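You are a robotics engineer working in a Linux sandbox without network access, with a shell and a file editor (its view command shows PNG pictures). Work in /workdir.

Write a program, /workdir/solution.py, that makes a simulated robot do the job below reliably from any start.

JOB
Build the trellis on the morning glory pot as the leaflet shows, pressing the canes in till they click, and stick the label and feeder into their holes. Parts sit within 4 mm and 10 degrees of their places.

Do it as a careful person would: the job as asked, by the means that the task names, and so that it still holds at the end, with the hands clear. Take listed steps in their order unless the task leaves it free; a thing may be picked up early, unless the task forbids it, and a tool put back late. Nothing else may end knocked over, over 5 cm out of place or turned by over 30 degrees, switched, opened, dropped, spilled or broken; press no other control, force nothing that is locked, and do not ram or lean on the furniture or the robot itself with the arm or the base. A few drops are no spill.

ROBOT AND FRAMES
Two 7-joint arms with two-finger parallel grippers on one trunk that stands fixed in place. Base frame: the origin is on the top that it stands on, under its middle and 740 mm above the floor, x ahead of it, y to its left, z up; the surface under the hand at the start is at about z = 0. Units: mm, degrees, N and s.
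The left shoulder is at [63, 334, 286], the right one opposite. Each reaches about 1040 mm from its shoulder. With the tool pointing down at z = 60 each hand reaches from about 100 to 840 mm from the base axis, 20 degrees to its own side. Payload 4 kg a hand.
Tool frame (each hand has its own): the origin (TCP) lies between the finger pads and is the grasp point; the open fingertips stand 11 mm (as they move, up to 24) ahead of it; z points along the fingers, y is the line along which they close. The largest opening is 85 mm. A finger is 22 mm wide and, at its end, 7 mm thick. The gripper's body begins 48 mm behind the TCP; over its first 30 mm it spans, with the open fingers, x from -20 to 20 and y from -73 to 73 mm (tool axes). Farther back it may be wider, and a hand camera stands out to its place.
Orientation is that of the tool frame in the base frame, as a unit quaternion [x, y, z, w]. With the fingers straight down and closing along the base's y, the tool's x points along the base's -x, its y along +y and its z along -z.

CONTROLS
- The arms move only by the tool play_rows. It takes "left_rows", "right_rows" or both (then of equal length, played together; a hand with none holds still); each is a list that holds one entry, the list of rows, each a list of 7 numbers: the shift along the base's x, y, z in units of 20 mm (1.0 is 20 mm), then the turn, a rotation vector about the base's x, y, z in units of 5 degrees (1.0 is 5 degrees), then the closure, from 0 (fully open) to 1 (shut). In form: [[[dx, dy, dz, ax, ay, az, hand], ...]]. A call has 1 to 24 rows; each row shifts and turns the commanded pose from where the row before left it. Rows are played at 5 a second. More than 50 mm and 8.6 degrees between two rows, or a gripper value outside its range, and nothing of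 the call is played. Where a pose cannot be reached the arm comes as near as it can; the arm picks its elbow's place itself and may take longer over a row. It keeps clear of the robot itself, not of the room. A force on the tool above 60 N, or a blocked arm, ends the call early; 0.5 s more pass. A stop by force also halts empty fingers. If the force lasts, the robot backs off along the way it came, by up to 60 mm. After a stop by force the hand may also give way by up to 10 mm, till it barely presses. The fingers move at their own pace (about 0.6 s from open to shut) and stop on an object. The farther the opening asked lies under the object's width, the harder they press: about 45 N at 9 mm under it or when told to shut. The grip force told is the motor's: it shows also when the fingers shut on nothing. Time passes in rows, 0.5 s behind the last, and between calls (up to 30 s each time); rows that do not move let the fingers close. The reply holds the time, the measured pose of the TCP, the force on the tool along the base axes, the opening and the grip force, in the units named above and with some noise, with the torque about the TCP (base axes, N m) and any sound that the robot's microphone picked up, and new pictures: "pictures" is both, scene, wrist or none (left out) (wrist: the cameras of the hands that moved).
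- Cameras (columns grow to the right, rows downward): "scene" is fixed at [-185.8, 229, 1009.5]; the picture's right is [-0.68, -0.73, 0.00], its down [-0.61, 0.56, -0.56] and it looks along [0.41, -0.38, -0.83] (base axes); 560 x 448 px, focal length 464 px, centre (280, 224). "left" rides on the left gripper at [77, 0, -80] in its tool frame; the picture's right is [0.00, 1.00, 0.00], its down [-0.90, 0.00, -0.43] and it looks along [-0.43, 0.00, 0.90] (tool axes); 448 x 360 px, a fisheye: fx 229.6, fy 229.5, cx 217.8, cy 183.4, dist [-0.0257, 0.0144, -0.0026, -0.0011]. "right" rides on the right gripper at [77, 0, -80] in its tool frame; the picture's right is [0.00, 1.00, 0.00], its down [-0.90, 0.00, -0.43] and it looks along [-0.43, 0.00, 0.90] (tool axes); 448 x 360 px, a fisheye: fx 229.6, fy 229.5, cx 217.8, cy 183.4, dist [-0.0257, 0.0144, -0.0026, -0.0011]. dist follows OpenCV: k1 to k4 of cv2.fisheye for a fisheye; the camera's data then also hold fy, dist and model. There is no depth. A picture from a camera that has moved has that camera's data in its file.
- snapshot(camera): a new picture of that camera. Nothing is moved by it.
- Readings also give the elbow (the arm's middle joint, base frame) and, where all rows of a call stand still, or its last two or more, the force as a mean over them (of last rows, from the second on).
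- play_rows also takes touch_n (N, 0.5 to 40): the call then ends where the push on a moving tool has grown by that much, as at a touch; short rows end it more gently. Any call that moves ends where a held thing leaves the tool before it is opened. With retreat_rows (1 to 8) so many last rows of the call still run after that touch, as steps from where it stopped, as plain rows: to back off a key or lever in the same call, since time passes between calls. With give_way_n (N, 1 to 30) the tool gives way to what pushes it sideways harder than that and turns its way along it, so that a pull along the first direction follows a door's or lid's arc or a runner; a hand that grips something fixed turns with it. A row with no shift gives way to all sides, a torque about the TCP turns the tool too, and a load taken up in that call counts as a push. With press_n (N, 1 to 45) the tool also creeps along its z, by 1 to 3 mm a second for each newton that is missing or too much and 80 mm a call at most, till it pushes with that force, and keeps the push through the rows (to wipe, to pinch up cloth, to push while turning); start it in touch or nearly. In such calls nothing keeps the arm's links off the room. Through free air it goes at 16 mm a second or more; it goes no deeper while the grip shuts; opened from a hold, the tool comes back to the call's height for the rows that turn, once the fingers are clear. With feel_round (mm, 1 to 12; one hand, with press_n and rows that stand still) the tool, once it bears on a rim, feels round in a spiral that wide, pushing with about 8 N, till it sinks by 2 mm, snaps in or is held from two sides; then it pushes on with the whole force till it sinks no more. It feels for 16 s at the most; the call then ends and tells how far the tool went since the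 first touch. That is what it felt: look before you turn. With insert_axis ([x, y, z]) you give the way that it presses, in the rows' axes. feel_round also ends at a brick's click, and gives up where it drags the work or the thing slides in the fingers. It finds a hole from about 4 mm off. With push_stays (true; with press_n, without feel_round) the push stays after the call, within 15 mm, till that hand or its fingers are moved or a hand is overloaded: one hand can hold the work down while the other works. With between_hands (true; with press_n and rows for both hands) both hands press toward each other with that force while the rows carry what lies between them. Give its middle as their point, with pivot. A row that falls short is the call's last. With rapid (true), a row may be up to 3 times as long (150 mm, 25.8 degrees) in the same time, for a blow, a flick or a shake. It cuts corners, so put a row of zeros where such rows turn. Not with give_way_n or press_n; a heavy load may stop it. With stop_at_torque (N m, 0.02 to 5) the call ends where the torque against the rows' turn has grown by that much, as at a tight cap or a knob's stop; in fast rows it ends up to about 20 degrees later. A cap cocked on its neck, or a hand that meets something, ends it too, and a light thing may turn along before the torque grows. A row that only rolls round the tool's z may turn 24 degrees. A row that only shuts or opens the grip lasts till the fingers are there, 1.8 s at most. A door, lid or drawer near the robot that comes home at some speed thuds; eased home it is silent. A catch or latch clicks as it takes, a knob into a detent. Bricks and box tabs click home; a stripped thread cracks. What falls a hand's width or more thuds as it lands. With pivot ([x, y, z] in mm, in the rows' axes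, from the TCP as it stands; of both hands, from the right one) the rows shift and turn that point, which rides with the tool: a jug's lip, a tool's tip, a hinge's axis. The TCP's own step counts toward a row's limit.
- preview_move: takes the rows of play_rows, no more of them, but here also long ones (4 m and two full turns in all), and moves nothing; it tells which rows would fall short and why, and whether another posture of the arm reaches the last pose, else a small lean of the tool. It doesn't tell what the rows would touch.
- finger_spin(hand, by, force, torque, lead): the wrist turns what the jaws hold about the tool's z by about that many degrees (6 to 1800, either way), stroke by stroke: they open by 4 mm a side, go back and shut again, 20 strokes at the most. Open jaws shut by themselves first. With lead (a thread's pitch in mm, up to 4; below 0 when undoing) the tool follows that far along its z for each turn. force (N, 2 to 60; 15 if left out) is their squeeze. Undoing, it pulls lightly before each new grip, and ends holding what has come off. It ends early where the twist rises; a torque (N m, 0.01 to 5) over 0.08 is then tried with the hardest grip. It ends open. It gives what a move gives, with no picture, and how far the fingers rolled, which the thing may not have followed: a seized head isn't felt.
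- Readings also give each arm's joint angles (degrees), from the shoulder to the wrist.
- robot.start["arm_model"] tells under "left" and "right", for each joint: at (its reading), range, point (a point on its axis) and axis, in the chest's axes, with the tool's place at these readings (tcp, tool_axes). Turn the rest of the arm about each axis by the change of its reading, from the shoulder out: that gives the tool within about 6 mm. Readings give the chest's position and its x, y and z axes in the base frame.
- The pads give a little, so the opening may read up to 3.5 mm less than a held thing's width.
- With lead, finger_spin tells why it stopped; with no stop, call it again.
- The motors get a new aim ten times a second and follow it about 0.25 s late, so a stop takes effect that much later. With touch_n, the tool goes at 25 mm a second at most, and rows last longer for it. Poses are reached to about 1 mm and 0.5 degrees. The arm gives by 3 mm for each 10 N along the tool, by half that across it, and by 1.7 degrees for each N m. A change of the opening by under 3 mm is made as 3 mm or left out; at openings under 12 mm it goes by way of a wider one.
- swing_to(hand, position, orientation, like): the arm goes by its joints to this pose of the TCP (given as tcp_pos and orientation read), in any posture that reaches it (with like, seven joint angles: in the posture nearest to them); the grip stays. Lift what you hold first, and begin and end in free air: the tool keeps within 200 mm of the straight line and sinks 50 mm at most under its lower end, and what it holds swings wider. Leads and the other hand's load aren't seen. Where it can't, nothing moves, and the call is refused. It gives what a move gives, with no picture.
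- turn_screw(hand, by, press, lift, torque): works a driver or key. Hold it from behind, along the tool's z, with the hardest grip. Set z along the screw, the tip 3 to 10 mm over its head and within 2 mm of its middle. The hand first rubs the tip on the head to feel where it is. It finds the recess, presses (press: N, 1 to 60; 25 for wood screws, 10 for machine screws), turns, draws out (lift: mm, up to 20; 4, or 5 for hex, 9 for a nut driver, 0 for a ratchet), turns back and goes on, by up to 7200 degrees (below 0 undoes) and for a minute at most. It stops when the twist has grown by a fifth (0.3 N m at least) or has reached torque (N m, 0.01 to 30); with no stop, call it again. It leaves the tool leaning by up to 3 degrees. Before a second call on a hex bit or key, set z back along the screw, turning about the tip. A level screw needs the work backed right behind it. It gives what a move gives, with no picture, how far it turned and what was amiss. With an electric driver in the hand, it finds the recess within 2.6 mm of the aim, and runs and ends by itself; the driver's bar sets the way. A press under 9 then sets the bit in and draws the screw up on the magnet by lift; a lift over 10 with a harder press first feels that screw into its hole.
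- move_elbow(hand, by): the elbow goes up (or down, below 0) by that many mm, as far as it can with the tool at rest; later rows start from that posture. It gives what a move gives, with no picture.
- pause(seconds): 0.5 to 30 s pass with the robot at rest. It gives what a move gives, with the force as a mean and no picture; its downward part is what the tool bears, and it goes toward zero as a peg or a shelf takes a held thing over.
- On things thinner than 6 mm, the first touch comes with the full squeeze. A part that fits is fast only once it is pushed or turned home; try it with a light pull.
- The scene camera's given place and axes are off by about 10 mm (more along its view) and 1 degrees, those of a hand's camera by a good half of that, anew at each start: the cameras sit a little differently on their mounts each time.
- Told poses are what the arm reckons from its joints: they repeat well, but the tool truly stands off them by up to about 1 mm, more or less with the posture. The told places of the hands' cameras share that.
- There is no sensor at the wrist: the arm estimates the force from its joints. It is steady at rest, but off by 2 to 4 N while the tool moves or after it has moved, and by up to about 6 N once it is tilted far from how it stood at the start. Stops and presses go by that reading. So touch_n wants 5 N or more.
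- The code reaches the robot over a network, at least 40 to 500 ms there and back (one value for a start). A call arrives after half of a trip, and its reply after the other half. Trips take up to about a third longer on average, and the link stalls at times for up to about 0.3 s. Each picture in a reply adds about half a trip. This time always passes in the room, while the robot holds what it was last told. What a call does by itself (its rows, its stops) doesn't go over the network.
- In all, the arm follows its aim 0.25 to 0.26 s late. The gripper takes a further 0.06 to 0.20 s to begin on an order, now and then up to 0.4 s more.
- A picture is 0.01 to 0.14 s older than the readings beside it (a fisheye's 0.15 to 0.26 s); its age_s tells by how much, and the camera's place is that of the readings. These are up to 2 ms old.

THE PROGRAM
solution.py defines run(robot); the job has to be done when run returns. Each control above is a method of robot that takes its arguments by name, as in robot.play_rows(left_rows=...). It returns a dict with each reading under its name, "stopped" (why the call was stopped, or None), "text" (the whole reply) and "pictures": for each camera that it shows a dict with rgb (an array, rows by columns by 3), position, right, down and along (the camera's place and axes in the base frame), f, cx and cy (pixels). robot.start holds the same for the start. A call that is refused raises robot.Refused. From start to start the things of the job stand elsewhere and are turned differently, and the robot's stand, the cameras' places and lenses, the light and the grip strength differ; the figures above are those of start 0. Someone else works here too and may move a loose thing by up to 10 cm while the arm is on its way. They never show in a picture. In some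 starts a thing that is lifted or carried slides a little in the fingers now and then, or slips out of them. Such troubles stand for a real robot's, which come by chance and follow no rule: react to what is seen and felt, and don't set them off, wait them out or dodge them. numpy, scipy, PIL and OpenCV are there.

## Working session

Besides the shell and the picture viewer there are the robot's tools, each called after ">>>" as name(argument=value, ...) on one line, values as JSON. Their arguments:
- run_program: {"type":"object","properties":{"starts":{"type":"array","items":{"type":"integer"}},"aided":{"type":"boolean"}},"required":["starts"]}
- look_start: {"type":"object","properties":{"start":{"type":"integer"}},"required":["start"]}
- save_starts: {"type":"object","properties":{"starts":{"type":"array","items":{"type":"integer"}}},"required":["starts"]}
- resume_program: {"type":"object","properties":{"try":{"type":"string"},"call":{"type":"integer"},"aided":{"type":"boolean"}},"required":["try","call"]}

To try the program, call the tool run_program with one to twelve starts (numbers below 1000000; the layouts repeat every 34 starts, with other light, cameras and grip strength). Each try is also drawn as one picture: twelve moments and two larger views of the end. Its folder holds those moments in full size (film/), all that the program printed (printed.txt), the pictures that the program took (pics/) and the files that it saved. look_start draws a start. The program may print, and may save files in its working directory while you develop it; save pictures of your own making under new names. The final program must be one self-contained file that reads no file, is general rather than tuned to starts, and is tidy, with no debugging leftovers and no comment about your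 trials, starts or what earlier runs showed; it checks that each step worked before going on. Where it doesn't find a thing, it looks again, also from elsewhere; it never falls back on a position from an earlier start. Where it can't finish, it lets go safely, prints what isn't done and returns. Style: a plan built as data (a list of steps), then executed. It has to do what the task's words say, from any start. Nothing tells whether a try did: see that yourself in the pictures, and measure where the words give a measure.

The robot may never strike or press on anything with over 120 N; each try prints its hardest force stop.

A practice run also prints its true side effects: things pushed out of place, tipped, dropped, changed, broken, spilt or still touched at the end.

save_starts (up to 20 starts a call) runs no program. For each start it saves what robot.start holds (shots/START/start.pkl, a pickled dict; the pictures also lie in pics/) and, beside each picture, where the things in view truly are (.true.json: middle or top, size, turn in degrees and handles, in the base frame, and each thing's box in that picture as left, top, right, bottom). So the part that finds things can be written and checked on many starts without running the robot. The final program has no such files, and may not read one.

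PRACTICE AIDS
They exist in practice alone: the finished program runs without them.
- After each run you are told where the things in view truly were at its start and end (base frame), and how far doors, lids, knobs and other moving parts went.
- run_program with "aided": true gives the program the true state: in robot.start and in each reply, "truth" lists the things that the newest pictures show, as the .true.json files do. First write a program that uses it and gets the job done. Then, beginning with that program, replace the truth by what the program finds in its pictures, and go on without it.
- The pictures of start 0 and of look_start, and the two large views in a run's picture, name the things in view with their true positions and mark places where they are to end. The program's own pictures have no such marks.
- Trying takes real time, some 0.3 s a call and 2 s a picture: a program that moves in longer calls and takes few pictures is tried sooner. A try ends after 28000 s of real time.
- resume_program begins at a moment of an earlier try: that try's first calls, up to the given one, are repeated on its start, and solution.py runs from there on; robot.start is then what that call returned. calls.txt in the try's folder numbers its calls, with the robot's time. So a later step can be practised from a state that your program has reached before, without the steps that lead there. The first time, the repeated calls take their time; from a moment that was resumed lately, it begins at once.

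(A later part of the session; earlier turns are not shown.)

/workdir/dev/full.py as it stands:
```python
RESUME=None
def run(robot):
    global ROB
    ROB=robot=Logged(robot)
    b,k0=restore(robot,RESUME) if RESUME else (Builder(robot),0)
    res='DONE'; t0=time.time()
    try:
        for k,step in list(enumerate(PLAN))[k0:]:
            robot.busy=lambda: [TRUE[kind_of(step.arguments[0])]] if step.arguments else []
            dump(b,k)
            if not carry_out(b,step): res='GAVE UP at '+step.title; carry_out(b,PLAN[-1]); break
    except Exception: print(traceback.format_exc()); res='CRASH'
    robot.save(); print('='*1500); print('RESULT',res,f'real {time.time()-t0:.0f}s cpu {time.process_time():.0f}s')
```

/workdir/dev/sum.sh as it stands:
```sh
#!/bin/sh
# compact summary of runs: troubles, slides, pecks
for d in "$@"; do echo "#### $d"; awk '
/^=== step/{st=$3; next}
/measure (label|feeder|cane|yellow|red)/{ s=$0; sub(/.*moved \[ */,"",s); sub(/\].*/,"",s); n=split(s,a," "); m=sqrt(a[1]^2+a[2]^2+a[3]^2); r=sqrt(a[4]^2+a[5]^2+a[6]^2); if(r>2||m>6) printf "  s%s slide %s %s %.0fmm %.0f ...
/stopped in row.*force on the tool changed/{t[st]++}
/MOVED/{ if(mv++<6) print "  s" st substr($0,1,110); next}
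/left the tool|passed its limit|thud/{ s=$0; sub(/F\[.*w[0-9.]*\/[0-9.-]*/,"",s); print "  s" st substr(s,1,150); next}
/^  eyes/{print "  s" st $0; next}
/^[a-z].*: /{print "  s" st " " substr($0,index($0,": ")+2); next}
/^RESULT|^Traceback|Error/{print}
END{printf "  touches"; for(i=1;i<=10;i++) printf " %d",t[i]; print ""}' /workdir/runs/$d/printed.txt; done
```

>>> run_program(starts=[47,48,50,51,52,53,54,55,56], aided=true)

```text
start 47: the program ran to its end; ended at 1144 s after 627 calls; force stops 0; side effects: none; picture: runs/038_start47/film.png
truly, at the start (base frame, mm): yellow hoop middle [186.0, -587.0, 6.0], turned -45.0 degrees; red hoop middle [458.0, -621.0, 6.0], turned -84.0 degrees; plant label middle [436.0, -397.0, 51.0], turned -84.0 degrees; plant feeder middle [442.0, -458.0, 62.0], turned -84.0 degrees; green cane middle [140.0, 72.0, 17.0], turned 167.0 degrees; green cane middle [181.0, 63.0, 17.0], turned -13.0 degrees; green cane middle [224.0, 53.0, 17.0], turned -13.0 degrees; green cane middle [267.0, 44.0, 17.0], turned -13.0 degrees; trellis leaflet middle [572.0, 93.0, 133.0], turned -94.0 degrees; label block middle [439.0, -427.0, 18.0], turned -84.0 degrees; morning glory pot middle [355.0, -260.0, 106.0], turned -90.0 degrees
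truly, at the end (base frame, mm): yellow hoop middle [355.0, -260.0, 226.0], turned -180.0 degrees; red hoop middle [355.0, -260.0, 346.0], turned 0.0 degrees; plant label middle [313.0, -240.0, 115.0], turned -90.0 degrees; plant feeder middle [331.0, -296.0, 126.0], turned -121.0 degrees; green cane middle [422.0, -194.0, 223.0], turned -80.0 degrees; green cane middle [422.0, -327.0, 223.0], turned -76.0 degrees; green cane middle [289.0, -194.0, 223.0], turned -90.0 degrees; green cane middle [289.0, -327.0, 223.0], turned 90.0 degrees
ush the red hoop down to the shoulders
  pairs [(10, [15, 0]), (26, [15, 0]), (29, [15, 0]), (56, [15, 0])]
   #585 t1098.5 play_ l  p[278.7, -239.8, 487.5] F[-1.3, -0.7, -0.9] w40.0/0.0 
   #588 t1105.4 play_ r  p[224.9, -615.3, 539.9] F[0.8, -1.1, -0.1] w40.0/0.0 
   #592 t1112.8 play_ l {'touch_n': 8.0} p[353.6, -174.3, 397.6] F[0.3, 1.0, 0.7] w40.0/0.0 
   #593 t1114.0 play_ r {'touch_n': 8.0} p[353.5, -351.4, 395.9] F[0.2, -1.3, 0.1] w40.0/0.0 
  bear [21.2 21.6] [0. 0.]
  bear [16.  15.1] [0. 0.]
  bear [ 9.7 10.4] [-0. -0.]
  bear [5.2 5.8] [2. 3.]
  bear [5.2 5.4] [4. 8.]
  bear [5.5 5. ] [ 6. 14.]
  bear [4.4 4.2] [ 8. 17.]
  bear [2.4 2.2] [ 8. 16.]
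  bear [0.6 0.3] [ 9. 16.]
  bear [ 0.2 -0.7] [10. 20.]
  bear [ 0.2 -0.7] [14. 23.]
   #607 snap right
  fit191 seated red sup .72 v58 moved [ 0.67 -1.78  0.77  0.44 -0.04  0.58] at [ 355.82 -259.94  346.77] err [0.82 0.06 0.77] yaw 90.5/0.0 tilt 0.4/0
=== step 11 at call 607: take the hands clear
============================================================================================================================================================================================================================================================================================================================================================================================================================================================================================================================================================================================================================================================================================================================================================================================================================================================================================================================================================================================================================================================================================================================================================================================================================================================================================================================================================================================================================================================================================================================================================
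RESULT DONE real 1582s cpu 96s

start 48: the program ran to its end; ended at 957 s after 547 calls; force stops 0; side effects: none; picture: runs/038_start48/film.png
truly, at the start (base frame, mm): yellow hoop middle [262.0, -157.0, 6.0], turned -175.0 degrees; red hoop middle [558.0, -264.0, 6.0], turned 79.0 degrees; plant label middle [579.0, -8.0, 51.0], turned -117.0 degrees; plant feeder middle [551.0, -63.0, 62.0], turned -117.0 degrees; green cane middle [242.0, 365.0, 17.0], turned 170.0 degrees; green cane middle [284.0, 358.0, 17.0], turned -10.0 degrees; green cane middle [327.0, 350.0, 17.0], turned -10.0 degrees; green cane middle [371.0, 343.0, 17.0], turned -10.0 degrees; trellis leaflet middle [562.0, 476.0, 133.0], turned -84.0 degrees; morning glory pot middle [405.0, 90.0, 106.0], turned -90.0 degrees; cane rest middle [306.0, 351.0, 8.0], turned -100.0 degrees; label block middle [566.0, -35.0, 18.0], turned -117.0 degrees
truly, at the end (base frame, mm): yellow hoop middle [405.0, 90.0, 226.0], turned 90.0 degrees; red hoop middle [405.0, 90.0, 346.0], turned -179.0 degrees; plant label middle [362.0, 109.0, 115.0], turned -89.0 degrees; plant feeder middle [381.0, 54.0, 126.0], turned 178.0 degrees; green cane middle [339.0, 23.0, 223.0], turned 93.0 degrees; green cane middle [471.0, 157.0, 223.0], turned -47.0 degrees; green cane middle [338.0, 156.0, 223.0], turned -58.0 degrees; green cane middle [472.0, 24.0, 223.0], turned 116.0 degrees
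 [0, 15]), (18, [0, 15]), (24, [0, 15]), (27, [0, 15]), (31, [0, 15]), (47, [0, 30])]
   #522 t920.5 play_ l  p[326.5, 89.7, 487.6] F[-1.0, 0.6, 1.7] w40.4/0.0 
   #524 t924.8 play_ r  p[390.0, -329.9, 539.4] F[-3.1, 1.0, -2.3] w40.0/0.0 
   #527 t931.6 play_ l {'touch_n': 8.0} p[404.2, 180.6, 396.2] F[-1.7, -1.1, 2.6] w40.4/0.0 
   #528 t932.8 play_ r {'touch_n': 8.0} p[404.5, 3.8, 398.2] F[-1.4, -1.3, 0.4] w40.0/0.0 
  bear [21.7 21.8] [0. 0.]
  bear [16.3 16. ] [-0.  0.]
  bear [11.  10.7] [-1.  0.]
  bear [5.2 5.1] [0. 0.]
  bear [5.2 4.7] [3. 3.]
  bear [5.3 4.3] [5. 4.]
  bear [5.2 3.5] [10.  7.]
  bear [5.  3.4] [13.  9.]
  bear [3.  2.6] [16. 10.]
  bear [0.6 0.7] [15. 10.]
  bear [-0.2 -0.2] [17. 12.]
  bear [-0.3 -0.2] [21. 15.]
   #543 snap right
  fit55 seated red sup .97 v90 moved [-1.21  0.28  0.13 -0.07 -0.05  0.4 ] at [405.61  89.56 346.13] err [ 0.61 -0.44  0.13] yaw -179.5/-179.0 tilt 0.1/0
=== step 11 at call 543: take the hands clear
========================================================================================================================================================================================================================================================================================================================================================================================================================================================================================================================================================================================================================================================================================================================================================================================================================================================================================================================================================================================================================================================================================================================================================================================================================================================================================================================================================================================================================================================================================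====================================================================
RESULT DONE real 1346s cpu 86s

start 50: the program ran to its end; ended at 1206 s after 653 calls; force stops 0; side effects: none; picture: runs/038_start50/film.png
truly, at the start (base frame, mm): yellow hoop middle [242.0, -122.0, 6.0], turned 95.0 degrees; red hoop middle [542.0, -221.0, 6.0], turned -152.0 degrees; plant label middle [560.0, 145.0, 51.0], turned -89.0 degrees; plant feeder middle [561.0, 83.0, 62.0], turned -89.0 degrees; green cane middle [202.0, 403.0, 17.0], turned 177.0 degrees; green cane middle [244.0, 401.0, 17.0], turned -3.0 degrees; green cane middle [288.0, 399.0, 17.0], turned -3.0 degrees; green cane middle [332.0, 397.0, 17.0], turned -3.0 degrees; morning glory pot middle [405.0, 140.0, 106.0], turned -90.0 degrees; trellis leaflet middle [540.0, 468.0, 133.0], turned -89.0 degrees; cane rest middle [267.0, 397.0, 8.0], turned -93.0 degrees; label block middle [561.0, 115.0, 18.0], turned -89.0 degrees
truly, at the end (base frame, mm): yellow hoop middle [405.0, 139.0, 226.0], turned 91.0 degrees; red hoop middle [405.0, 140.0, 346.0], turned 1.0 degrees; plant label middle [363.0, 159.0, 115.0], turned 91.0 degrees; plant feeder middle [382.0, 103.0, 126.0], turned -176.0 degrees; green cane middle [470.0, 207.0, 223.0], turned -53.0 degrees; green cane middle [338.0, 205.0, 223.0], turned -56.0 degrees; green cane middle [340.0, 72.0, 223.0], turned 121.0 degrees; green cane middle [473.0, 74.0, 223.0], turned 101.0 degrees
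9, [0, 15]), (50, [0, 15])]
   #617 t1150.0 play_ l  p[417.0, 182.7, 503.4] F[-1.0, 2.5, -0.7] w40.3/0.1 
   #620 t1154.5 play_ r  p[378.7, -245.2, 540.3] F[-0.5, 0.1, -1.3] w40.1/0.0 
   #626 t1167.3 play_ l {'touch_n': 8.0} p[403.6, 229.3, 394.8] F[-1.1, 0.7, 1.6] w40.3/0.0 
   #627 t1168.5 play_ r {'touch_n': 8.0} p[406.7, 52.9, 396.9] F[-1.0, 2.6, -0.8] w40.1/0.1 
  bear [20.6 20.5] [0. 0.]
  bear [14.5 15.5] [-1. -0.]
  bear [9.4 8.8] [-0.  1.]
  bear [7.5 8. ] [-0.  1.]
  bear [5.5 5.7] [0. 2.]
  bear [3.8 5.9] [3. 4.]
  bear [3.5 5.9] [5. 8.]
  bear [3.7 5.1] [ 7. 11.]
  bear [3.1 5.6] [ 9. 17.]
  bear [3.5 4.7] [10. 19.]
  bear [1.5 2.2] [11. 20.]
  bear [0.4 0.2] [13. 21.]
  bear [-0.1 -1.1] [16. 22.]
  bear [-0.1 -1.1] [20. 24.]
   #644 snap right
  fit144 seated red sup .91 v109 moved [ 0.83 -0.34 -0.04  0.34  0.06  0.29] at [404.25 139.51 345.96] err [-0.75 -0.49 -0.04] yaw -178.6/1.0 tilt 0.3/0
=== step 11 at call 644: take the hands clear
=========================================================================================================================================================================================================================================================================================================================================================================================================================================================================================================================================================================================================================================================================================================================================================================================================================================================================================================================================================================================================================================================================================================================================================================================================================================================================================================================================================================================================================================================================================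===================================================================
RESULT DONE real 1722s cpu 105s

start 51: the program ran to its end; ended at 1224 s after 577 calls; force stops 0; side effects: none; picture: runs/038_start51/film.png
truly, at the start (base frame, mm): yellow hoop middle [223.0, -510.0, 6.0], turned 86.0 degrees; red hoop middle [551.0, -532.0, 6.0], turned -72.0 degrees; plant label middle [611.0, -301.0, 51.0], turned -76.0 degrees; plant feeder middle [626.0, -360.0, 62.0], turned -76.0 degrees; green cane middle [155.0, 86.0, 17.0], turned 168.0 degrees; green cane middle [197.0, 77.0, 17.0], turned -12.0 degrees; green cane middle [240.0, 68.0, 17.0], turned -12.0 degrees; green cane middle [283.0, 59.0, 17.0], turned -12.0 degrees; trellis leaflet middle [563.0, 118.0, 133.0], turned -82.0 degrees; morning glory pot middle [405.0, -210.0, 106.0], turned -90.0 degrees; label block middle [618.0, -330.0, 18.0], turned -76.0 degrees
truly, at the end (base frame, mm): yellow hoop middle [405.0, -210.0, 226.0], turned 92.0 degrees; red hoop middle [405.0, -210.0, 346.0], turned 1.0 degrees; plant label middle [362.0, -191.0, 115.0], turned -88.0 degrees; plant feeder middle [382.0, -247.0, 126.0], turned -164.0 degrees; green cane middle [337.0, -145.0, 223.0], turned -85.0 degrees; green cane middle [340.0, -278.0, 223.0], turned 89.0 degrees; green cane middle [473.0, -274.0, 223.0], turned 88.0 degrees; green cane middle [470.0, -142.0, 223.0], turned -58.0 degrees
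 down to the shoulders
  pairs [(8, [15, 0]), (23, [15, 0]), (27, [30, 0]), (29, [15, 0]), (37, [15, 0])]
   #550 t1174.7 play_ l  p[328.7, -189.2, 487.5] F[-0.2, 1.5, 1.3] w40.3/0.1 
   #553 t1182.0 play_ r  p[225.4, -615.3, 540.1] F[-0.1, 0.4, -3.0] w40.0/0.0 
   #556 t1190.5 play_ l {'touch_n': 8.0} p[404.0, -123.8, 398.0] F[0.2, -0.1, 1.4] w40.3/0.0 
   #557 t1192.0 play_ r {'touch_n': 8.0} p[406.2, -301.0, 396.0] F[-0.6, 0.9, 0.6] w40.0/0.0 
  bear [21.7 21.9] [0. 0.]
  bear [16.2 15.6] [-1. -0.]
  bear [ 9.9 10.5] [-1. -1.]
  bear [4.9 5.7] [-1.  2.]
  bear [5.1 5.6] [0. 6.]
  bear [4.9 5.5] [ 3. 11.]
  bear [4.5 5.7] [ 6. 15.]
  bear [3.3 3.2] [ 6. 17.]
  bear [1.2 1. ] [ 6. 18.]
  bear [-0.1 -0.1] [ 8. 17.]
  bear [-0.2 -0.2] [10. 21.]
   #571 snap right
  fit58 seated red sup .84 v72 moved [ 0.42 -0.51  0.35  0.29 -0.08 -0.02] at [ 405.42 -209.31  346.35] err [0.42 0.69 0.35] yaw 90.8/1.0 tilt 0.3/0
=== step 11 at call 571: take the hands clear
========================================================================================================================================================================================================================================================================================================================================================================================================================================================================================================================================================================================================================================================================================================================================================================================================================================================================================================================================================================================================================================================================================================================================================================================================================================================================================================================================================================================================================================================================================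====================================================================
RESULT DONE real 1665s cpu 99s

start 52: the program ran to its end; ended at 1031 s after 555 calls; force stops 0; side effects: none; picture: runs/038_start52/film.png
truly, at the start (base frame, mm): yellow hoop middle [337.0, -178.0, 6.0], turned 0.0 degrees; red hoop middle [604.0, -223.0, 6.0], turned -52.0 degrees; plant label middle [591.0, 44.0, 51.0], turned -89.0 degrees; plant feeder middle [592.0, -18.0, 62.0], turned -89.0 degrees; green cane middle [304.0, 456.0, 17.0], turned 160.0 degrees; green cane middle [344.0, 441.0, 17.0], turned -20.0 degrees; green cane middle [385.0, 427.0, 17.0], turned -20.0 degrees; green cane middle [426.0, 412.0, 17.0], turned -20.0 degrees; morning glory pot middle [405.0, 90.0, 106.0], turned -90.0 degrees; trellis leaflet middle [616.0, 479.0, 133.0], turned -92.0 degrees; cane rest middle [364.0, 431.0, 8.0], turned -110.0 degrees; label block middle [591.0, 14.0, 18.0], turned -89.0 degrees
truly, at the end (base frame, mm): yellow hoop middle [405.0, 90.0, 226.0], turned -90.0 degrees; red hoop middle [405.0, 91.0, 346.0], turned 0.0 degrees; plant label middle [363.0, 111.0, 115.0], turned -91.0 degrees; plant feeder middle [381.0, 54.0, 126.0], turned -122.0 degrees; green cane middle [338.0, 157.0, 223.0], turned -84.0 degrees; green cane middle [471.0, 157.0, 223.0], turned -77.0 degrees; green cane middle [472.0, 24.0, 223.0], turned -76.0 degrees; green cane middle [339.0, 24.0, 223.0], turned 132.0 degrees
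down to the shoulders
  pairs [(9, [0, 15]), (18, [0, 15]), (25, [0, 15]), (27, [0, 15]), (32, [0, 15]), (47, [0, 30])]
   #530 t993.3 play_ l  p[328.3, 91.0, 487.3] F[0.8, -1.3, -0.2] w40.3/0.0 
   #532 t997.9 play_ r  p[390.1, -330.1, 539.7] F[0.4, 2.8, 0.7] w39.9/0.0 
   #535 t1004.9 play_ l {'touch_n': 8.0} p[405.8, 182.1, 395.2] F[-0.2, 0.8, 0.5] w40.3/0.1 
   #536 t1006.1 play_ r {'touch_n': 8.0} p[407.3, 4.8, 397.4] F[-0.2, 1.7, 0.5] w39.9/0.0 
  bear [21.1 21. ] [0. 0.]
  bear [15.7 15.4] [ 1. -1.]
  bear [10.2  9.6] [-0. -1.]
  bear [7.6 8.1] [ 1. -1.]
  bear [5.4 6.1] [1. 0.]
  bear [5.1 5.7] [2. 4.]
  bear [3.8 6.2] [4. 8.]
  bear [3.8 5.3] [ 6. 10.]
  bear [1.7 3. ] [ 5. 11.]
  bear [0.9 0.1] [ 7. 10.]
  bear [ 0.4 -0.3] [10. 13.]
   #550 snap right
  fit100 seated red sup .94 v88 moved [-0.18  2.07  0.19  0.11 -0.16  0.05] at [404.27  90.76 346.19] err [-0.73 -0.24  0.19] yaw 90.5/0.0 tilt 0.2/0
=== step 11 at call 550: take the hands clear
========================================================================================================================================================================================================================================================================================================================================================================================================================================================================================================================================================================================================================================================================================================================================================================================================================================================================================================================================================================================================================================================================================================================================================================================================================================================================================================================================================================================================================================================================================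====================================================================
RESULT DONE real 1447s cpu 91s

start 53: the program ran to its end; ended at 982 s after 547 calls; force stops 0; side effects: none; picture: runs/038_start53/film.png
truly, at the start (base frame, mm): yellow hoop middle [295.0, -162.0, 6.0], turned -110.0 degrees; red hoop middle [546.0, -259.0, 6.0], turned 94.0 degrees; plant label middle [528.0, 39.0, 51.0], turned -88.0 degrees; plant feeder middle [530.0, -22.0, 62.0], turned -88.0 degrees; green cane middle [261.0, 345.0, 17.0], turned -156.0 degrees; green cane middle [299.0, 363.0, 17.0], turned 24.0 degrees; green cane middle [340.0, 381.0, 17.0], turned 24.0 degrees; green cane middle [380.0, 399.0, 17.0], turned 24.0 degrees; morning glory pot middle [405.0, 90.0, 106.0], turned -90.0 degrees; trellis leaflet middle [604.0, 428.0, 133.0], turned -92.0 degrees; label block middle [529.0, 9.0, 18.0], turned -88.0 degrees; cane rest middle [321.0, 370.0, 8.0], turned -66.0 degrees
truly, at the end (base frame, mm): yellow hoop middle [405.0, 90.0, 226.0], turned -90.0 degrees; red hoop middle [405.0, 90.0, 346.0], turned 180.0 degrees; plant label middle [363.0, 110.0, 115.0], turned 90.0 degrees; plant feeder middle [381.0, 55.0, 126.0], turned -92.0 degrees; green cane middle [338.0, 156.0, 223.0], turned -120.0 degrees; green cane middle [339.0, 24.0, 223.0], turned 135.0 degrees; green cane middle [472.0, 24.0, 223.0], turned -93.0 degrees; green cane middle [471.0, 157.0, 223.0], turned -76.0 degrees
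  pairs [(10, [0, 15]), (16, [0, 15]), (26, [0, 15]), (26, [0, 15]), (31, [0, 15]), (46, [0, 30])]
   #522 t947.8 play_ l  p[444.5, 158.7, 487.4] F[1.3, -1.6, 1.4] w40.3/0.0 
   #524 t951.6 play_ r  p[390.0, -330.2, 540.4] F[-0.8, 1.8, -1.5] w40.0/0.1 
   #527 t956.4 play_ l {'touch_n': 8.0} p[405.8, 180.7, 394.6] F[0.7, -1.3, 2.5] w40.3/0.1 
   #528 t957.8 play_ r {'touch_n': 8.0} p[404.2, 3.7, 397.0] F[0.7, 1.8, 0.2] w40.0/0.0 
  bear [20.3 20.2] [0. 0.]
  bear [14.5 14.7] [ 1. -0.]
  bear [8.5 9.3] [ 1. -0.]
  bear [7.5 6.1] [1. 0.]
  bear [5.5 5.4] [3. 0.]
  bear [5.1 5.2] [7. 3.]
  bear [5.1 4.4] [10.  5.]
  bear [5.  4.4] [14.  7.]
  bear [3.9 3.9] [17.  9.]
  bear [1.6 0.8] [16.  8.]
  bear [0. 0.] [18.  9.]
  bear [0. 0.] [22. 12.]
   #543 snap right
  fit143 seated red sup .94 v125 moved [ 0.07 -0.04  0.05  0.09  0.15 -0.02] at [404.97  89.99 346.05] err [-0.03 -0.01  0.05] yaw 89.6/180.0 tilt 0.2/0
=== step 11 at call 543: take the hands clear
========================================================================================================================================================================================================================================================================================================================================================================================================================================================================================================================================================================================================================================================================================================================================================================================================================================================================================================================================================================================================================================================================================================================================================================================================================================================================================================================================================================================================================================================================================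====================================================================
RESULT DONE real 1347s cpu 92s

start 54: the program ran to its end; ended at 1090 s after 617 calls; force stops 0; side effects: none; picture: runs/038_start54/film.png
truly, at the start (base frame, mm): yellow hoop middle [345.0, -135.0, 6.0], turned 170.0 degrees; red hoop middle [605.0, -288.0, 6.0], turned -26.0 degrees; plant label middle [564.0, 16.0, 51.0], turned -64.0 degrees; plant feeder middle [590.0, -40.0, 62.0], turned -64.0 degrees; green cane middle [226.0, 318.0, 17.0], turned -162.0 degrees; green cane middle [266.0, 331.0, 17.0], turned 18.0 degrees; green cane middle [307.0, 345.0, 17.0], turned 18.0 degrees; green cane middle [349.0, 359.0, 17.0], turned 18.0 degrees; trellis leaflet middle [612.0, 482.0, 133.0], turned -99.0 degrees; morning glory pot middle [405.0, 90.0, 106.0], turned -90.0 degrees; cane rest middle [288.0, 336.0, 8.0], turned -72.0 degrees; label block middle [577.0, -11.0, 18.0], turned -64.0 degrees
truly, at the end (base frame, mm): yellow hoop middle [410.0, 88.0, 226.0], turned 88.0 degrees; red hoop middle [409.0, 88.0, 346.0], turned 88.0 degrees; plant label middle [368.0, 109.0, 115.0], turned -91.0 degrees; plant feeder middle [387.0, 51.0, 126.0], turned -112.0 degrees; green cane middle [478.0, 153.0, 223.0], turned -89.0 degrees; green cane middle [342.0, 24.0, 223.0], turned 131.0 degrees; green cane middle [345.0, 156.0, 223.0], turned -94.0 degrees; green cane middle [475.0, 21.0, 223.0], turned -78.0 degrees
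wn to the shoulders
  pairs [(9, [0, 15]), (18, [0, 15]), (24, [0, 15]), (27, [0, 15]), (32, [0, 15]), (51, [0, 15])]
   #593 t1055.8 play_ l  p[298.8, 88.8, 510.2] F[-0.3, 0.2, -1.0] w39.6/0.1 
   #595 t1059.9 play_ r  p[389.7, -329.7, 540.3] F[1.0, 1.6, 1.1] w40.0/0.0 
   #598 t1066.9 play_ l {'touch_n': 8.0} p[412.4, 180.6, 397.4] F[-0.7, -0.4, -0.1] w39.6/0.2 
   #599 t1068.0 play_ r {'touch_n': 8.0} p[408.5, 3.3, 399.1] F[0.8, 1.0, 1.2] w40.0/0.1 
  bear [23.1 22.7] [0. 0.]
  bear [16.8 17.2] [-0.  0.]
  bear [11.2 11. ] [-1. -0.]
  bear [6.3 5.9] [-1.  0.]
  bear [5.2 6. ] [1. 3.]
  bear [3.5 6.3] [3. 6.]
  bear [3.6 5.7] [ 5. 11.]
  bear [3.  3.5] [ 6. 11.]
  bear [1.  1.6] [ 6. 11.]
  bear [0. 0.] [ 8. 12.]
  bear [-0.1  0. ] [11. 16.]
   #613 snap right
  fit91 seated red sup .94 v87 moved [ 1.51  0.83  1.21 -0.25 -0.11 -0.5 ] at [409.08  88.53 347.21] err [0.08 0.53 1.21] yaw 178.4/88.0 tilt 0.3/0
=== step 11 at call 613: take the hands clear
=========================================================================================================================================================================================================================================================================================================================================================================================================================================================================================================================================================================================================================================================================================================================================================================================================================================================================================================================================================================================================================================================================================================================================================================================================================================================================================================================================================================================================================================================================================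===================================================================
RESULT DONE real 1483s cpu 105s

start 55: the program ran to its end; ended at 1023 s after 554 calls; force stops 0; side effects: none; picture: runs/038_start55/film.png
truly, at the start (base frame, mm): yellow hoop middle [271.0, -146.0, 6.0], turned 162.0 degrees; red hoop middle [552.0, -231.0, 6.0], turned -166.0 degrees; plant label middle [604.0, 44.0, 51.0], turned -59.0 degrees; plant feeder middle [635.0, -9.0, 62.0], turned -59.0 degrees; green cane middle [230.0, 387.0, 17.0], turned -172.0 degrees; green cane middle [272.0, 392.0, 17.0], turned 8.0 degrees; green cane middle [316.0, 398.0, 17.0], turned 8.0 degrees; green cane middle [359.0, 404.0, 17.0], turned 8.0 degrees; trellis leaflet middle [548.0, 462.0, 133.0], turned -86.0 degrees; morning glory pot middle [405.0, 90.0, 106.0], turned -90.0 degrees; cane rest middle [295.0, 393.0, 8.0], turned -82.0 degrees; label block middle [620.0, 18.0, 18.0], turned -59.0 degrees
truly, at the end (base frame, mm): yellow hoop middle [405.0, 90.0, 226.0], turned -90.0 degrees; red hoop middle [405.0, 90.0, 346.0], turned 0.0 degrees; plant label middle [363.0, 110.0, 115.0], turned -90.0 degrees; plant feeder middle [380.0, 54.0, 126.0], turned -57.0 degrees; green cane middle [339.0, 157.0, 223.0], turned -134.0 degrees; green cane middle [339.0, 24.0, 223.0], turned 119.0 degrees; green cane middle [471.0, 24.0, 223.0], turned 120.0 degrees; green cane middle [472.0, 156.0, 223.0], turned -62.0 degrees
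525: push the red hoop down to the shoulders
  pairs [(12, [0, 15]), (19, [0, 15]), (28, [0, 15]), (28, [0, 15]), (32, [0, 15]), (49, [0, 30])]
   #528 t977.5 play_ l  p[259.0, 130.1, 538.7] F[0.5, -0.9, 1.3] w40.4/0.0 
   #532 t993.3 play_ r  p[389.4, -329.9, 540.2] F[-3.5, -0.3, 1.6] w40.0/0.1 
   #535 t998.0 play_ l {'touch_n': 8.0} p[404.5, 180.8, 395.5] F[-0.1, -0.8, 1.0] w40.4/0.0 
   #536 t999.2 play_ r {'touch_n': 8.0} p[405.7, 3.6, 397.6] F[-2.1, -0.1, 0.7] w40.0/0.0 
  bear [21.2 21.3] [0. 0.]
  bear [15.9 15.9] [ 1. -0.]
  bear [10.4 10.1] [-0.  0.]
  bear [5.3 5.6] [2. 1.]
  bear [4.6 5.8] [5. 5.]
  bear [4.3 6. ] [7. 9.]
  bear [3.1 4.3] [ 8. 12.]
  bear [1.5 1.6] [ 9. 12.]
  bear [-0.3  0.1] [ 7. 14.]
  bear [-0.4  0. ] [12. 17.]
   #549 snap right
  fit155 seated red sup .93 v115 moved [-1.33 -1.5   0.69  0.05  0.12 -0.87] at [406.46  91.28 346.69] err [1.46 1.28 0.69] yaw 179.7/0.0 tilt 0.1/0
=== step 11 at call 549: take the hands clear
========================================================================================================================================================================================================================================================================================================================================================================================================================================================================================================================================================================================================================================================================================================================================================================================================================================================================================================================================================================================================================================================================================================================================================================================================================================================================================================================================================================================================================================================================================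====================================================================
RESULT DONE real 1446s cpu 95s

start 56: the program ran to its end; ended at 1026 s after 583 calls; force stops 0; side effects: none; picture: runs/038_start56/film.png
truly, at the start (base frame, mm): yellow hoop middle [221.0, -481.0, 6.0], turned -86.0 degrees; red hoop middle [473.0, -552.0, 6.0], turned -66.0 degrees; plant label middle [518.0, -280.0, 51.0], turned -94.0 degrees; plant feeder middle [514.0, -342.0, 62.0], turned -94.0 degrees; green cane middle [164.0, 78.0, 17.0], turned 158.0 degrees; green cane middle [203.0, 63.0, 17.0], turned -22.0 degrees; green cane middle [244.0, 46.0, 17.0], turned -22.0 degrees; green cane middle [285.0, 30.0, 17.0], turned -22.0 degrees; trellis leaflet middle [523.0, 142.0, 133.0], turned -77.0 degrees; morning glory pot middle [355.0, -260.0, 106.0], turned -90.0 degrees; label block middle [516.0, -310.0, 18.0], turned -94.0 degrees; cane rest middle [223.0, 52.0, 8.0], turned -112.0 degrees
truly, at the end (base frame, mm): yellow hoop middle [355.0, -260.0, 226.0], turned -90.0 degrees; red hoop middle [355.0, -260.0, 346.0], turned 0.0 degrees; plant label middle [313.0, -241.0, 115.0], turned -90.0 degrees; plant feeder middle [331.0, -297.0, 126.0], turned -158.0 degrees; green cane middle [289.0, -194.0, 223.0], turned -115.0 degrees; green cane middle [422.0, -194.0, 223.0], turned -90.0 degrees; green cane middle [289.0, -327.0, 223.0], turned 89.0 degrees; green cane middle [422.0, -327.0, 223.0], turned -90.0 degrees
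t call 552: push the red hoop down to the shoulders
  pairs [(9, [15, 0]), (26, [15, 0]), (27, [30, 0]), (54, [15, 0])]
   #555 t982.5 play_ l  p[287.8, -221.7, 487.1] F[2.3, -0.3, 1.6] w40.0/0.0 
   #558 t990.1 play_ r  p[225.3, -616.5, 540.1] F[0.7, -1.1, 1.5] w40.0/0.0 
   #563 t998.4 play_ l {'touch_n': 8.0} p[355.7, -175.5, 397.8] F[0.8, 0.1, 1.4] w40.0/0.1 
   #564 t999.5 play_ r {'touch_n': 8.0} p[355.6, -352.0, 396.1] F[0.1, -0.2, 1.9] w40.0/0.1 
  bear [21.3 21.6] [0. 0.]
  bear [15.6 15.3] [0. 0.]
  bear [ 9.9 10.2] [-0.  0.]
  bear [4.7 5.7] [1. 1.]
  bear [5.  5.1] [3. 7.]
  bear [5.  4.7] [ 5. 11.]
  bear [3.6 3.2] [ 5. 13.]
  bear [1.2 1.5] [ 6. 12.]
  bear [-0.2 -0.2] [ 7. 15.]
  bear [-0.3 -0.2] [ 9. 22.]
  bear [-0.3 -0.3] [11. 26.]
   #578 snap right
  fit56 seated red sup .91 v71 moved [1.72 0.17 0.3  0.33 0.11 0.51] at [ 355.61 -259.71  346.3 ] err [0.61 0.29 0.3 ] yaw 90.3/0.0 tilt 0.4/0
=== step 11 at call 578: take the hands clear
========================================================================================================================================================================================================================================================================================================================================================================================================================================================================================================================================================================================================================================================================================================================================================================================================================================================================================================================================================================================================================================================================================================================================================================================================================================================================================================================================================================================================================================================================================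====================================================================
RESULT DONE real 1465s cpu 83s
```

```bash
cd /workdir; sed -i "s/'='\*1500/'='*3000/" dev/full.py; dev/sum.sh $(cd runs; ls -d 038_*) | cut -c1-170
```

```text
#### 038_start47
  s2 slide feeder .81/.77/.76 9mm 4deg
  s5 slide cane .87/.84 14mm 4deg
  s5 the cane 3 has slid in the fingers, or the pot has shifted
  s7   #400 t782.8 play_ r  p[244.6, -660.3, 146.6]  ['stopped in row 4 (right hand): the held thing left the tool; the commanded pose is now the measured
  s7thread the yellow hoop on the canes: stopped in row 4 (right hand): the held thing left the tool; the commanded pose is now the measured one
  s7 slide yellow .83/.77/.64 14mm 5deg
  s7  eyes aside [0.8 1.  0.6 0.1] above [-16.5 -16.2 -17.  -17.3]
  s9 slide red .96/.95/.88 8mm 3deg
  s9  eyes aside [0.6 0.3 0.2 0.5] above [-4.8 -7.1 -7.5 -5.2]
RESULT DONE real 1582s cpu 96s
  touches 0 1 0 1 1 1 0 0 0 0
#### 038_start48
  s7 slide yellow .93/.83/.76 5mm 3deg
  s7  eyes aside [0.8 1.  0.8 0.5] above [-16.9 -16.9 -17.  -17. ]
  s9 slide red .97/.96/.94 4mm 3deg
  s9  eyes aside [0.8 0.8 0.8 0.8] above [-6.4 -6.4 -4.2 -4.2]
RESULT DONE real 1346s cpu 86s
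  touches 4 0 0 1 1 1 0 0 0 0
#### 038_start50
  s1 the label doesn't go in
  s7 slide yellow .84/.74/.74 6mm 5deg
  s7 slide yellow .76/.74 8mm 1deg
  s7  eyes aside [0.4 0.3 0.4 0.4] above [-16.8 -17.1 -16.2 -15.9]
  s9 slide red .97/.96/.93 5mm 3deg
  s9  eyes aside [0.6 0.8 0.6 0.3] above [-7.3 -7.3 -5.5 -5.5]
RESULT DONE real 1722s cpu 105s
  touches 8 1 0 1 1 1 0 0 0 0
#### 038_start51
  s7 slide yellow .85/.70/.70 4mm 2deg
  s7  eyes aside [0.1 0.2 0.3 0.2] above [-17.7 -17.1 -17.3 -17.8]
  s9 slide red .94/.94/.88 5mm 3deg
  s9  eyes aside [1.  0.5 0.6 1. ] above [-4.6 -6.7 -6.8 -4.7]
RESULT DONE real 1665s cpu 99s
  touches 0 0 1 3 1 1 0 0 0 0
#### 038_start52
  s2 slide feeder .80/.72/.42 10mm 8deg
  s6  MOVED plant feeder [383.0, 53.0, 126.0] -122.0 -> [380.0, 54.0, 126.0] -122.0 0
  s7 slide yellow .88/.73/.73 6mm 3deg
  s7  eyes aside [0.6 0.7 0.5 0.3] above [-17.1 -17.5 -17.4 -17. ]
  s9 the red is not between the fingers
  s9 slide red .97/.95/.93 6mm 3deg
  s9  eyes aside [0.8 0.4 0.6 0.9] above [-4.8 -6.9 -6.7 -4.7]
RESULT DONE real 1447s cpu 91s
  touches 3 0 1 0 1 1 0 0 0 0
#### 038_start53
  s7 the yellow is not where it was seen
  s7 slide yellow .85/.80/.71 5mm 2deg
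  s7 slide yellow .79/.72 1mm 4deg
  s7  eyes aside [0.3 0.5 0.6 0.4] above [-16.7 -16.8 -16.1 -16.1]
  s9 slide red .97/.96/.92 3mm 3deg
  s9  eyes aside [0.5 0.4 0.4 0.6] above [-5.9 -7.3 -7.4 -6. ]
RESULT DONE real 1347s cpu 92s
  touches 1 0 1 1 1 1 0 0 0 0
#### 038_start54
  s2 slide feeder .82/.76/.49 11mm 1deg
  s4 the fingers don't get round the cane 2
  s4 the fingers don't get round the cane 2
  s4 the fingers don't get round the cane 2
  s4 the fingers don't get round the cane 2
  s4 the fingers don't get round the cane 2
  s7 slide yellow .91/.79/.76 8mm 3deg
  s7  eyes aside [0.6 0.6 0.7 0.7] above [-16.9 -16.1 -16.2 -16.9]
  s9 slide red .95/.93/.92 5mm 3deg
  s9  eyes aside [0.6 0.7 0.6 0.5] above [-6.3 -6.4 -3.6 -3.4]
RESULT DONE real 1483s cpu 105s
  touches 1 0 1 12 1 1 0 0 0 0
#### 038_start55
  s3 slide cane .97/.95 14mm 3deg
  s5 slide cane 1/.95 7mm 1deg
  s7 slide yellow .83/.75/.75 15mm 7deg
  s7 slide yellow .77/.70 4mm 8deg
  s7  eyes aside [1.6 1.8 1.  0.8] above [-16.1 -15.8 -16.1 -16.5]
  s8   #418 t813.4 play_ l  p[404.7, 177.4, 367.4]  ['stopped in row 1 (right hand): the held thing left the tool; the commanded pose is now the measured 
  s8push the yellow hoop down to the collars: stopped in row 1 (right hand): the held thing left the tool; the commanded pose is now the measured one
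  s9 slide red .95/.95/.90 6mm 3deg
  s9  eyes aside [0.4 0.5 1.1 1.1] above [-6.4 -6.3 -4.4 -4.4]
RESULT DONE real 1446s cpu 95s
  touches 1 0 1 1 1 1 0 0 0 0
#### 038_start56
  s3 slide cane 1/1 7mm 2deg
  s4 slide cane 1/.96 13mm 4deg
  s5 slide cane .92/.86 10mm 3deg
  s7 slide yellow .82/.80/.68 5mm 3deg
  s7  eyes aside [0.7 0.6 0.6 0.7] above [-17.1 -16.6 -16.5 -16.9]
  s9 slide red .98/.98/.81 6mm 3deg
  s9  eyes aside [0.6 0.5 0.5 0.5] above [-4.9 -6.9 -6.8 -4.9]
RESULT DONE real 1465s cpu 83s
  touches 4 1 0 0 1 0 0 0 0 0
```

```bash
cd /workdir; sed -n '/=== step 4/,/=== step 5/p' runs/038_start54/printed.txt | grep -v "snap\b" | cut -c1-190 | awk '/refine/{if(c++%4)next}{print}' | head -90
```

```text
=== step 4 at call 178: press cane 2 into its socket
   #184 t371.2 play_ l  p[404.5, 374.0, 187.0] F[-3.1, -1.2, -0.1] w30.4/0.0 
   #188 t380.1 play_ l {'touch_n': 8.0} p[248.0, 254.7, 80.7] F[-3.5, 0.3, -1.6] w30.4/0.1 
  fit31 refine cane sup .98/.97 v195 moved [ 1.43 -2.45  1.85 -0.64 -0.44  0.  ] at [226.86 319.01  17.87] err [0.86 1.01 0.87] yaw -71.9/-162.0 tilt 90.2/90
   #191 t382.4 play_ l  p[249.0, 252.8, 65.7] F[-3.4, -0.1, -1.5] w30.4/0.0 
   #192 t383.1 play_ l  p[249.0, 252.8, 66.0] F[-3.6, -0.1, -1.5] w30.4/0.1 
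   #193 t384.9 play_ l {'touch_n': 8.0} p[248.6, 252.4, 48.8] F[-2.8, 0.1, -1.9] w30.4/0.0 ['stopped in row 6 (left hand): the force on the tool changed by as much as was asked; the commande
   #194 t385.9 play_ l  p[248.0, 252.7, 66.1] F[-4.5, -0.5, -2.6] w30.4/0.1 
   #195 t386.9 play_ l  p[248.2, 252.4, 65.6] F[-4.4, -0.1, -2.1] w20.5/0.1 
   #196 t388.8 play_ l {'touch_n': 8.0} p[248.4, 251.4, 45.8] F[-2.7, 0.9, -0.7] w20.5/0.1 ['stopped in row 7 (left hand): the force on the tool changed by as much as was asked; the commande
press cane 2 into its socket: the fingers don't get round the cane 2
--- trouble196
   #198 t390.6 play_ l  p[248.2, 252.5, 49.9] F[-5.6, 1.8, -1.1] w20.5/0.0 
   #199 t395.4 play_ l {'touch_n': 8.0} p[248.7, 252.3, 150.5] F[-2.5, 0.3, -2.1] w20.5/0.0 
  fit35 sight cane sup .99 v99 moved [-0.13  0.41  0.29 -0.17 -0.04 -0.  ] at [226.18 318.49  17.64] err [0.18 0.49 0.64] yaw -71.9/-162.0 tilt 90.2/90
   #205 t406.6 play_ l  p[281.3, 333.1, 187.7] F[-3.4, -0.5, 0.0] w30.4/0.1 
   #209 t415.7 play_ l {'touch_n': 8.0} p[247.5, 251.6, 80.3] F[-3.8, -0.2, 0.5] w30.4/0.0 
  fit36 refine cane sup .98/.93 v191 moved [-0.31 -0.4   0.09  0.05  0.13  0.  ] at [226.69 318.56  17.63] err [0.69 0.56 0.63] yaw -71.7/-162.0 tilt 90.1/90
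   #212 t418.0 play_ l  p[248.7, 251.5, 66.0] F[-2.1, -0.2, 0.0] w30.4/0.0 
   #213 t418.8 play_ l  p[248.2, 251.5, 65.9] F[-2.0, -0.3, 0.2] w30.4/0.1 
   #214 t420.6 play_ l {'touch_n': 8.0} p[248.0, 251.9, 46.0] F[-3.4, 2.0, 0.0] w30.4/0.0 ['stopped in row 6 (left hand): the force on the tool changed by as much as was asked; the commanded
   #215 t421.8 play_ l  p[248.6, 251.3, 66.7] F[-2.8, 1.0, -1.9] w30.4/0.0 
   #216 t422.8 play_ l  p[248.2, 252.4, 66.8] F[-3.0, 0.8, -1.8] w20.5/0.1 
   #217 t424.5 play_ l {'touch_n': 8.0} p[248.6, 252.1, 50.7] F[-3.7, 0.9, -1.0] w20.5/0.0 ['stopped in row 6 (left hand): the force on the tool changed by as much as was asked; the commande
press cane 2 into its socket: the fingers don't get round the cane 2
--- trouble217
   #219 t426.3 play_ l  p[248.7, 251.7, 54.2] F[-3.3, -0.6, -2.5] w20.5/0.1 
   #220 t430.9 play_ l {'touch_n': 8.0} p[248.5, 251.8, 150.6] F[-3.3, 0.1, -1.7] w20.5/0.2 
  fit40 sight cane sup .99 v99 moved [-0.09  0.56 -0.7   0.14  0.02 -0.  ] at [226.26 319.16  17.6 ] err [0.26 1.16 0.6 ] yaw -71.5/-162.0 tilt 90.1/90
   #225 t439.9 play_ l  p[281.0, 333.2, 187.3] F[-4.6, -0.4, -0.6] w30.4/0.1 
   #228 t446.3 play_ l {'touch_n': 8.0} p[247.1, 252.8, 80.6] F[-2.6, 1.0, -0.4] w30.4/0.1 
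  fit41 refine cane sup .97/.94 v191 moved [-0.17 -0.4   0.34 -0.08 -0.04  0.  ] at [226.55 318.9   17.33] err [0.55 0.9  0.33] yaw -71.8/-162.0 tilt 90.1/90
   #231 t448.5 play_ l  p[248.8, 251.9, 65.8] F[-2.9, 1.6, -0.2] w30.4/0.1 
   #232 t449.3 play_ l  p[248.6, 251.9, 66.0] F[-2.8, 1.6, -0.2] w30.4/0.1 
   #233 t451.4 play_ l {'touch_n': 8.0} p[247.5, 252.0, 42.1] F[-5.1, 0.0, -0.1] w30.4/0.1 ['stopped in row 8 (left hand): the force on the tool changed by as much as was asked; the commande
   #234 t452.6 play_ l  p[249.1, 252.7, 65.3] F[-2.8, -0.7, -4.2] w30.4/0.0 
   #235 t453.5 play_ l  p[249.0, 252.8, 65.2] F[-2.7, -0.7, -4.3] w20.5/0.1 
   #236 t455.1 play_ l {'touch_n': 8.0} p[248.7, 252.3, 51.7] F[-0.9, 0.3, -1.8] w20.5/0.1 ['stopped in row 5 (left hand): the force on the tool changed by as much as was asked; the commande
press cane 2 into its socket: the fingers don't get round the cane 2
--- trouble236
   #238 t456.9 play_ l  p[248.7, 252.0, 55.8] F[-1.4, -0.4, -1.5] w20.5/0.1 
   #239 t461.5 play_ l {'touch_n': 8.0} p[248.5, 252.1, 151.7] F[-2.4, -0.8, -2.7] w20.5/0.1 
  fit45 sight cane sup 1 v100 moved [ 0.01  0.6  -0.35  0.12  0.05 -0.  ] at [226.16 319.13  17.46] err [0.16 1.13 0.46] yaw -71.7/-162.0 tilt 90.1/90
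   #244 t470.4 play_ l  p[280.7, 333.5, 187.1] F[-4.1, -0.6, 0.1] w30.4/0.0 
   #247 t476.8 play_ l {'touch_n': 8.0} p[247.5, 252.5, 81.0] F[-2.6, 0.5, 0.0] w30.4/0.1 
  fit46 refine cane sup .99/.94 v193 moved [ 0.14 -0.56  0.34 -0.09 -0.06  0.  ] at [226.58 318.91  17.45] err [0.58 0.91 0.45] yaw -71.9/-162.0 tilt 90.1/90
   #250 t479.0 play_ l  p[248.1, 252.4, 65.6] F[-2.9, 1.2, -1.0] w30.4/0.1 
   #251 t479.7 play_ l  p[248.1, 252.4, 65.9] F[-2.9, 1.1, -0.6] w30.4/0.0 
   #252 t481.6 play_ l {'touch_n': 8.0} p[248.1, 252.3, 46.8] F[-3.4, 0.9, -2.4] w30.4/0.0 ['stopped in row 6 (left hand): the force on the tool changed by as much as was asked; the commande
   #253 t482.5 play_ l  p[248.3, 252.1, 66.0] F[-2.3, -0.4, -2.1] w30.4/0.1 
   #254 t483.5 play_ l  p[248.1, 252.2, 66.0] F[-2.6, -0.1, -2.1] w20.5/0.1 
   #255 t485.4 play_ l {'touch_n': 8.0} p[248.1, 252.4, 46.5] F[-2.8, 0.4, -0.8] w20.5/0.1 ['stopped in row 6 (left hand): the force on the tool changed by as much as was asked; the commande
press cane 2 into its socket: the fingers don't get round the cane 2
--- trouble255
   #257 t487.3 play_ l  p[248.0, 252.7, 50.7] F[-2.8, 0.5, -2.9] w20.5/0.1 
   #258 t492.1 play_ l {'touch_n': 8.0} p[248.0, 251.9, 151.0] F[-2.4, -0.8, -3.8] w20.5/0.0 
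  fit50 sight cane sup .97 v97 moved [-0.28  0.8   0.34 -0.11 -0.08 -0.  ] at [225.68 318.27  16.98] err [-0.32  0.27 -0.02] yaw -72.0/-162.0 tilt 90.2/90
   #263 t501.4 play_ l  p[281.1, 333.5, 187.6] F[-3.8, -1.5, -1.1] w30.4/0.1 
   #266 t508.0 play_ l {'touch_n': 8.0} p[246.8, 251.7, 80.1] F[-3.9, 0.9, -0.5] w30.4/0.2 
  fit51 refine cane sup .97/.94 v191 moved [ 0.65 -0.86  0.14  0.07  0.09  0.  ] at [226.7  318.45  17.85] err [0.7  0.45 0.85] yaw -71.9/-162.0 tilt 90.1/90
   #269 t510.2 play_ l  p[248.5, 251.5, 65.3] F[-4.1, 0.8, -0.6] w30.4/0.1 
   #270 t510.9 play_ l  p[248.4, 251.7, 65.5] F[-4.2, 0.8, -0.5] w30.4/0.0 
   #271 t513.0 play_ l {'touch_n': 8.0} p[247.4, 251.8, 41.9] F[-4.7, -0.3, -0.1] w30.4/0.0 ['stopped in row 8 (left hand): the force on the tool changed by as much as was asked; the command
   #272 t514.2 play_ l  p[248.6, 251.9, 66.6] F[-1.9, -0.3, -2.0] w30.4/0.1 
   #273 t515.2 play_ l  p[249.0, 251.9, 66.4] F[-2.4, -0.1, -1.7] w20.5/0.1 
   #274 t517.1 play_ l {'touch_n': 8.0} p[248.8, 251.2, 45.2] F[-5.3, 0.0, 2.0] w20.5/0.0 ['stopped in row 7 (left hand): the force on the tool changed by as much as was asked; the commanded
press cane 2 into its socket: the fingers don't get round the cane 2
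--- trouble274
   #276 t519.0 play_ l  p[249.0, 251.8, 49.4] F[-4.7, 0.3, -2.0] w20.5/0.0 
   #277 t523.7 play_ l {'touch_n': 8.0} p[249.0, 251.6, 150.6] F[-4.6, 1.3, -2.9] w20.5/0.1 
  fit55 sight cane sup .99 v99 moved [-0.33  0.67 -0.57 -0.   -0.1  -0.  ] at [225.88 318.78  17.27] err [-0.12  0.78  0.27] yaw -72.0/-162.0 tilt 90.2/90
   #282 t533.0 play_ l  p[281.2, 332.8, 188.0] F[-4.0, -2.2, -0.5] w30.4/0.0 
   #285 t539.5 play_ l {'touch_n': 8.0} p[247.3, 251.9, 80.6] F[-3.2, 0.3, -1.7] w30.4/0.0 
  fit56 refine cane sup .99/.95 v194 moved [-0.2  -0.44  0.16  0.05  0.12 -0.  ] at [226.46 318.8   17.35] err [0.46 0.8  0.35] yaw -71.8/-162.0 tilt 90.1/90
   #288 t541.7 play_ l  p[247.7, 252.1, 66.1] F[-2.1, 0.1, -0.1] w30.4/0.0 
   #289 t542.5 play_ l  p[247.8, 252.1, 66.0] F[-2.2, 0.1, -0.1] w30.4/0.1 
   #290 t544.9 play_ l {'touch_n': 8.0} p[247.5, 252.0, 34.4] F[-4.6, 1.0, -2.9] w30.4/0.0 ['stopped in row 8 (left hand): the force on the tool changed by as much as was asked; the commande
   #291 t546.0 play_ l  p[247.4, 252.5, 34.9] F[-6.7, 1.1, -2.8] w10.8/52.8 
   #292 t547.8 play_ l  p[248.4, 251.7, 74.6] F[-2.8, 0.2, -1.9] w10.8/53.0 
   #293 t549.2 play_ l  p[247.7, 252.3, 155.2] F[-4.5, 0.9, -1.9] w10.8/52.6 
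   #297 t558.3 play_ l {'touch_n': 8.0} p[466.2, 173.7, 339.6] F[-4.0, -2.8, 0.6] w10.8/52.9 
   #298 t559.0 play_ r  p[390.3, -330.4, 539.1] F[0.1, 1.3, 1.9] w85.1/0.1 
  fit60 present pot sup .76/.69 v317 moved [ 4.79 -0.75  0.19  0.    0.   -0.93] at [409.4   89.4  106.19] err [-0.6   0.4   0.19] yaw -1.1/-91.0 tilt 0.0/0
  fit61 measure pot sup .76/.69 v317 moved [-0.03  0.    0.26 -0.    0.    0.01] at [409.37  89.41 106.26] err [-0.63  0.41  0.26] yaw -1.1/-91.0 tilt 0.0/0
  fit61 measure cane sup .97/.97 v120 moved [ 0.77 -1.07  1.48 -0.55 -0.    0.  ] at [470.7  156.91 271.59] err [-0.3  -0.09  1.59] yaw 104.9/-87.0 tilt 0.4/0
   #311 t587.4 play_ l  p[473.5, 171.7, 332.2] F[-3.4, -2.3, 0.4] w10.8/52.5 
   #312 t588.1 play_ l  p[473.2, 171.2, 329.9] F[-2.9, -2.0, 0.6] w10.8/52.5 
   #313 t588.9 play_ l  p[473.4, 171.3, 327.3] F[-3.4, -1.4, -0.4] w10.8/52.8 
   #314 t589.7 play_ l  p[473.6, 170.3, 324.9] F[-3.0, -1.8, 0.3] w10.8/52.3 
   #316 t593.3 play_ l {'touch_n': 8.0} p[473.2, 170.5, 310.8] F[-3.0, -1.1, 1.1] w10.8/52.8 
```

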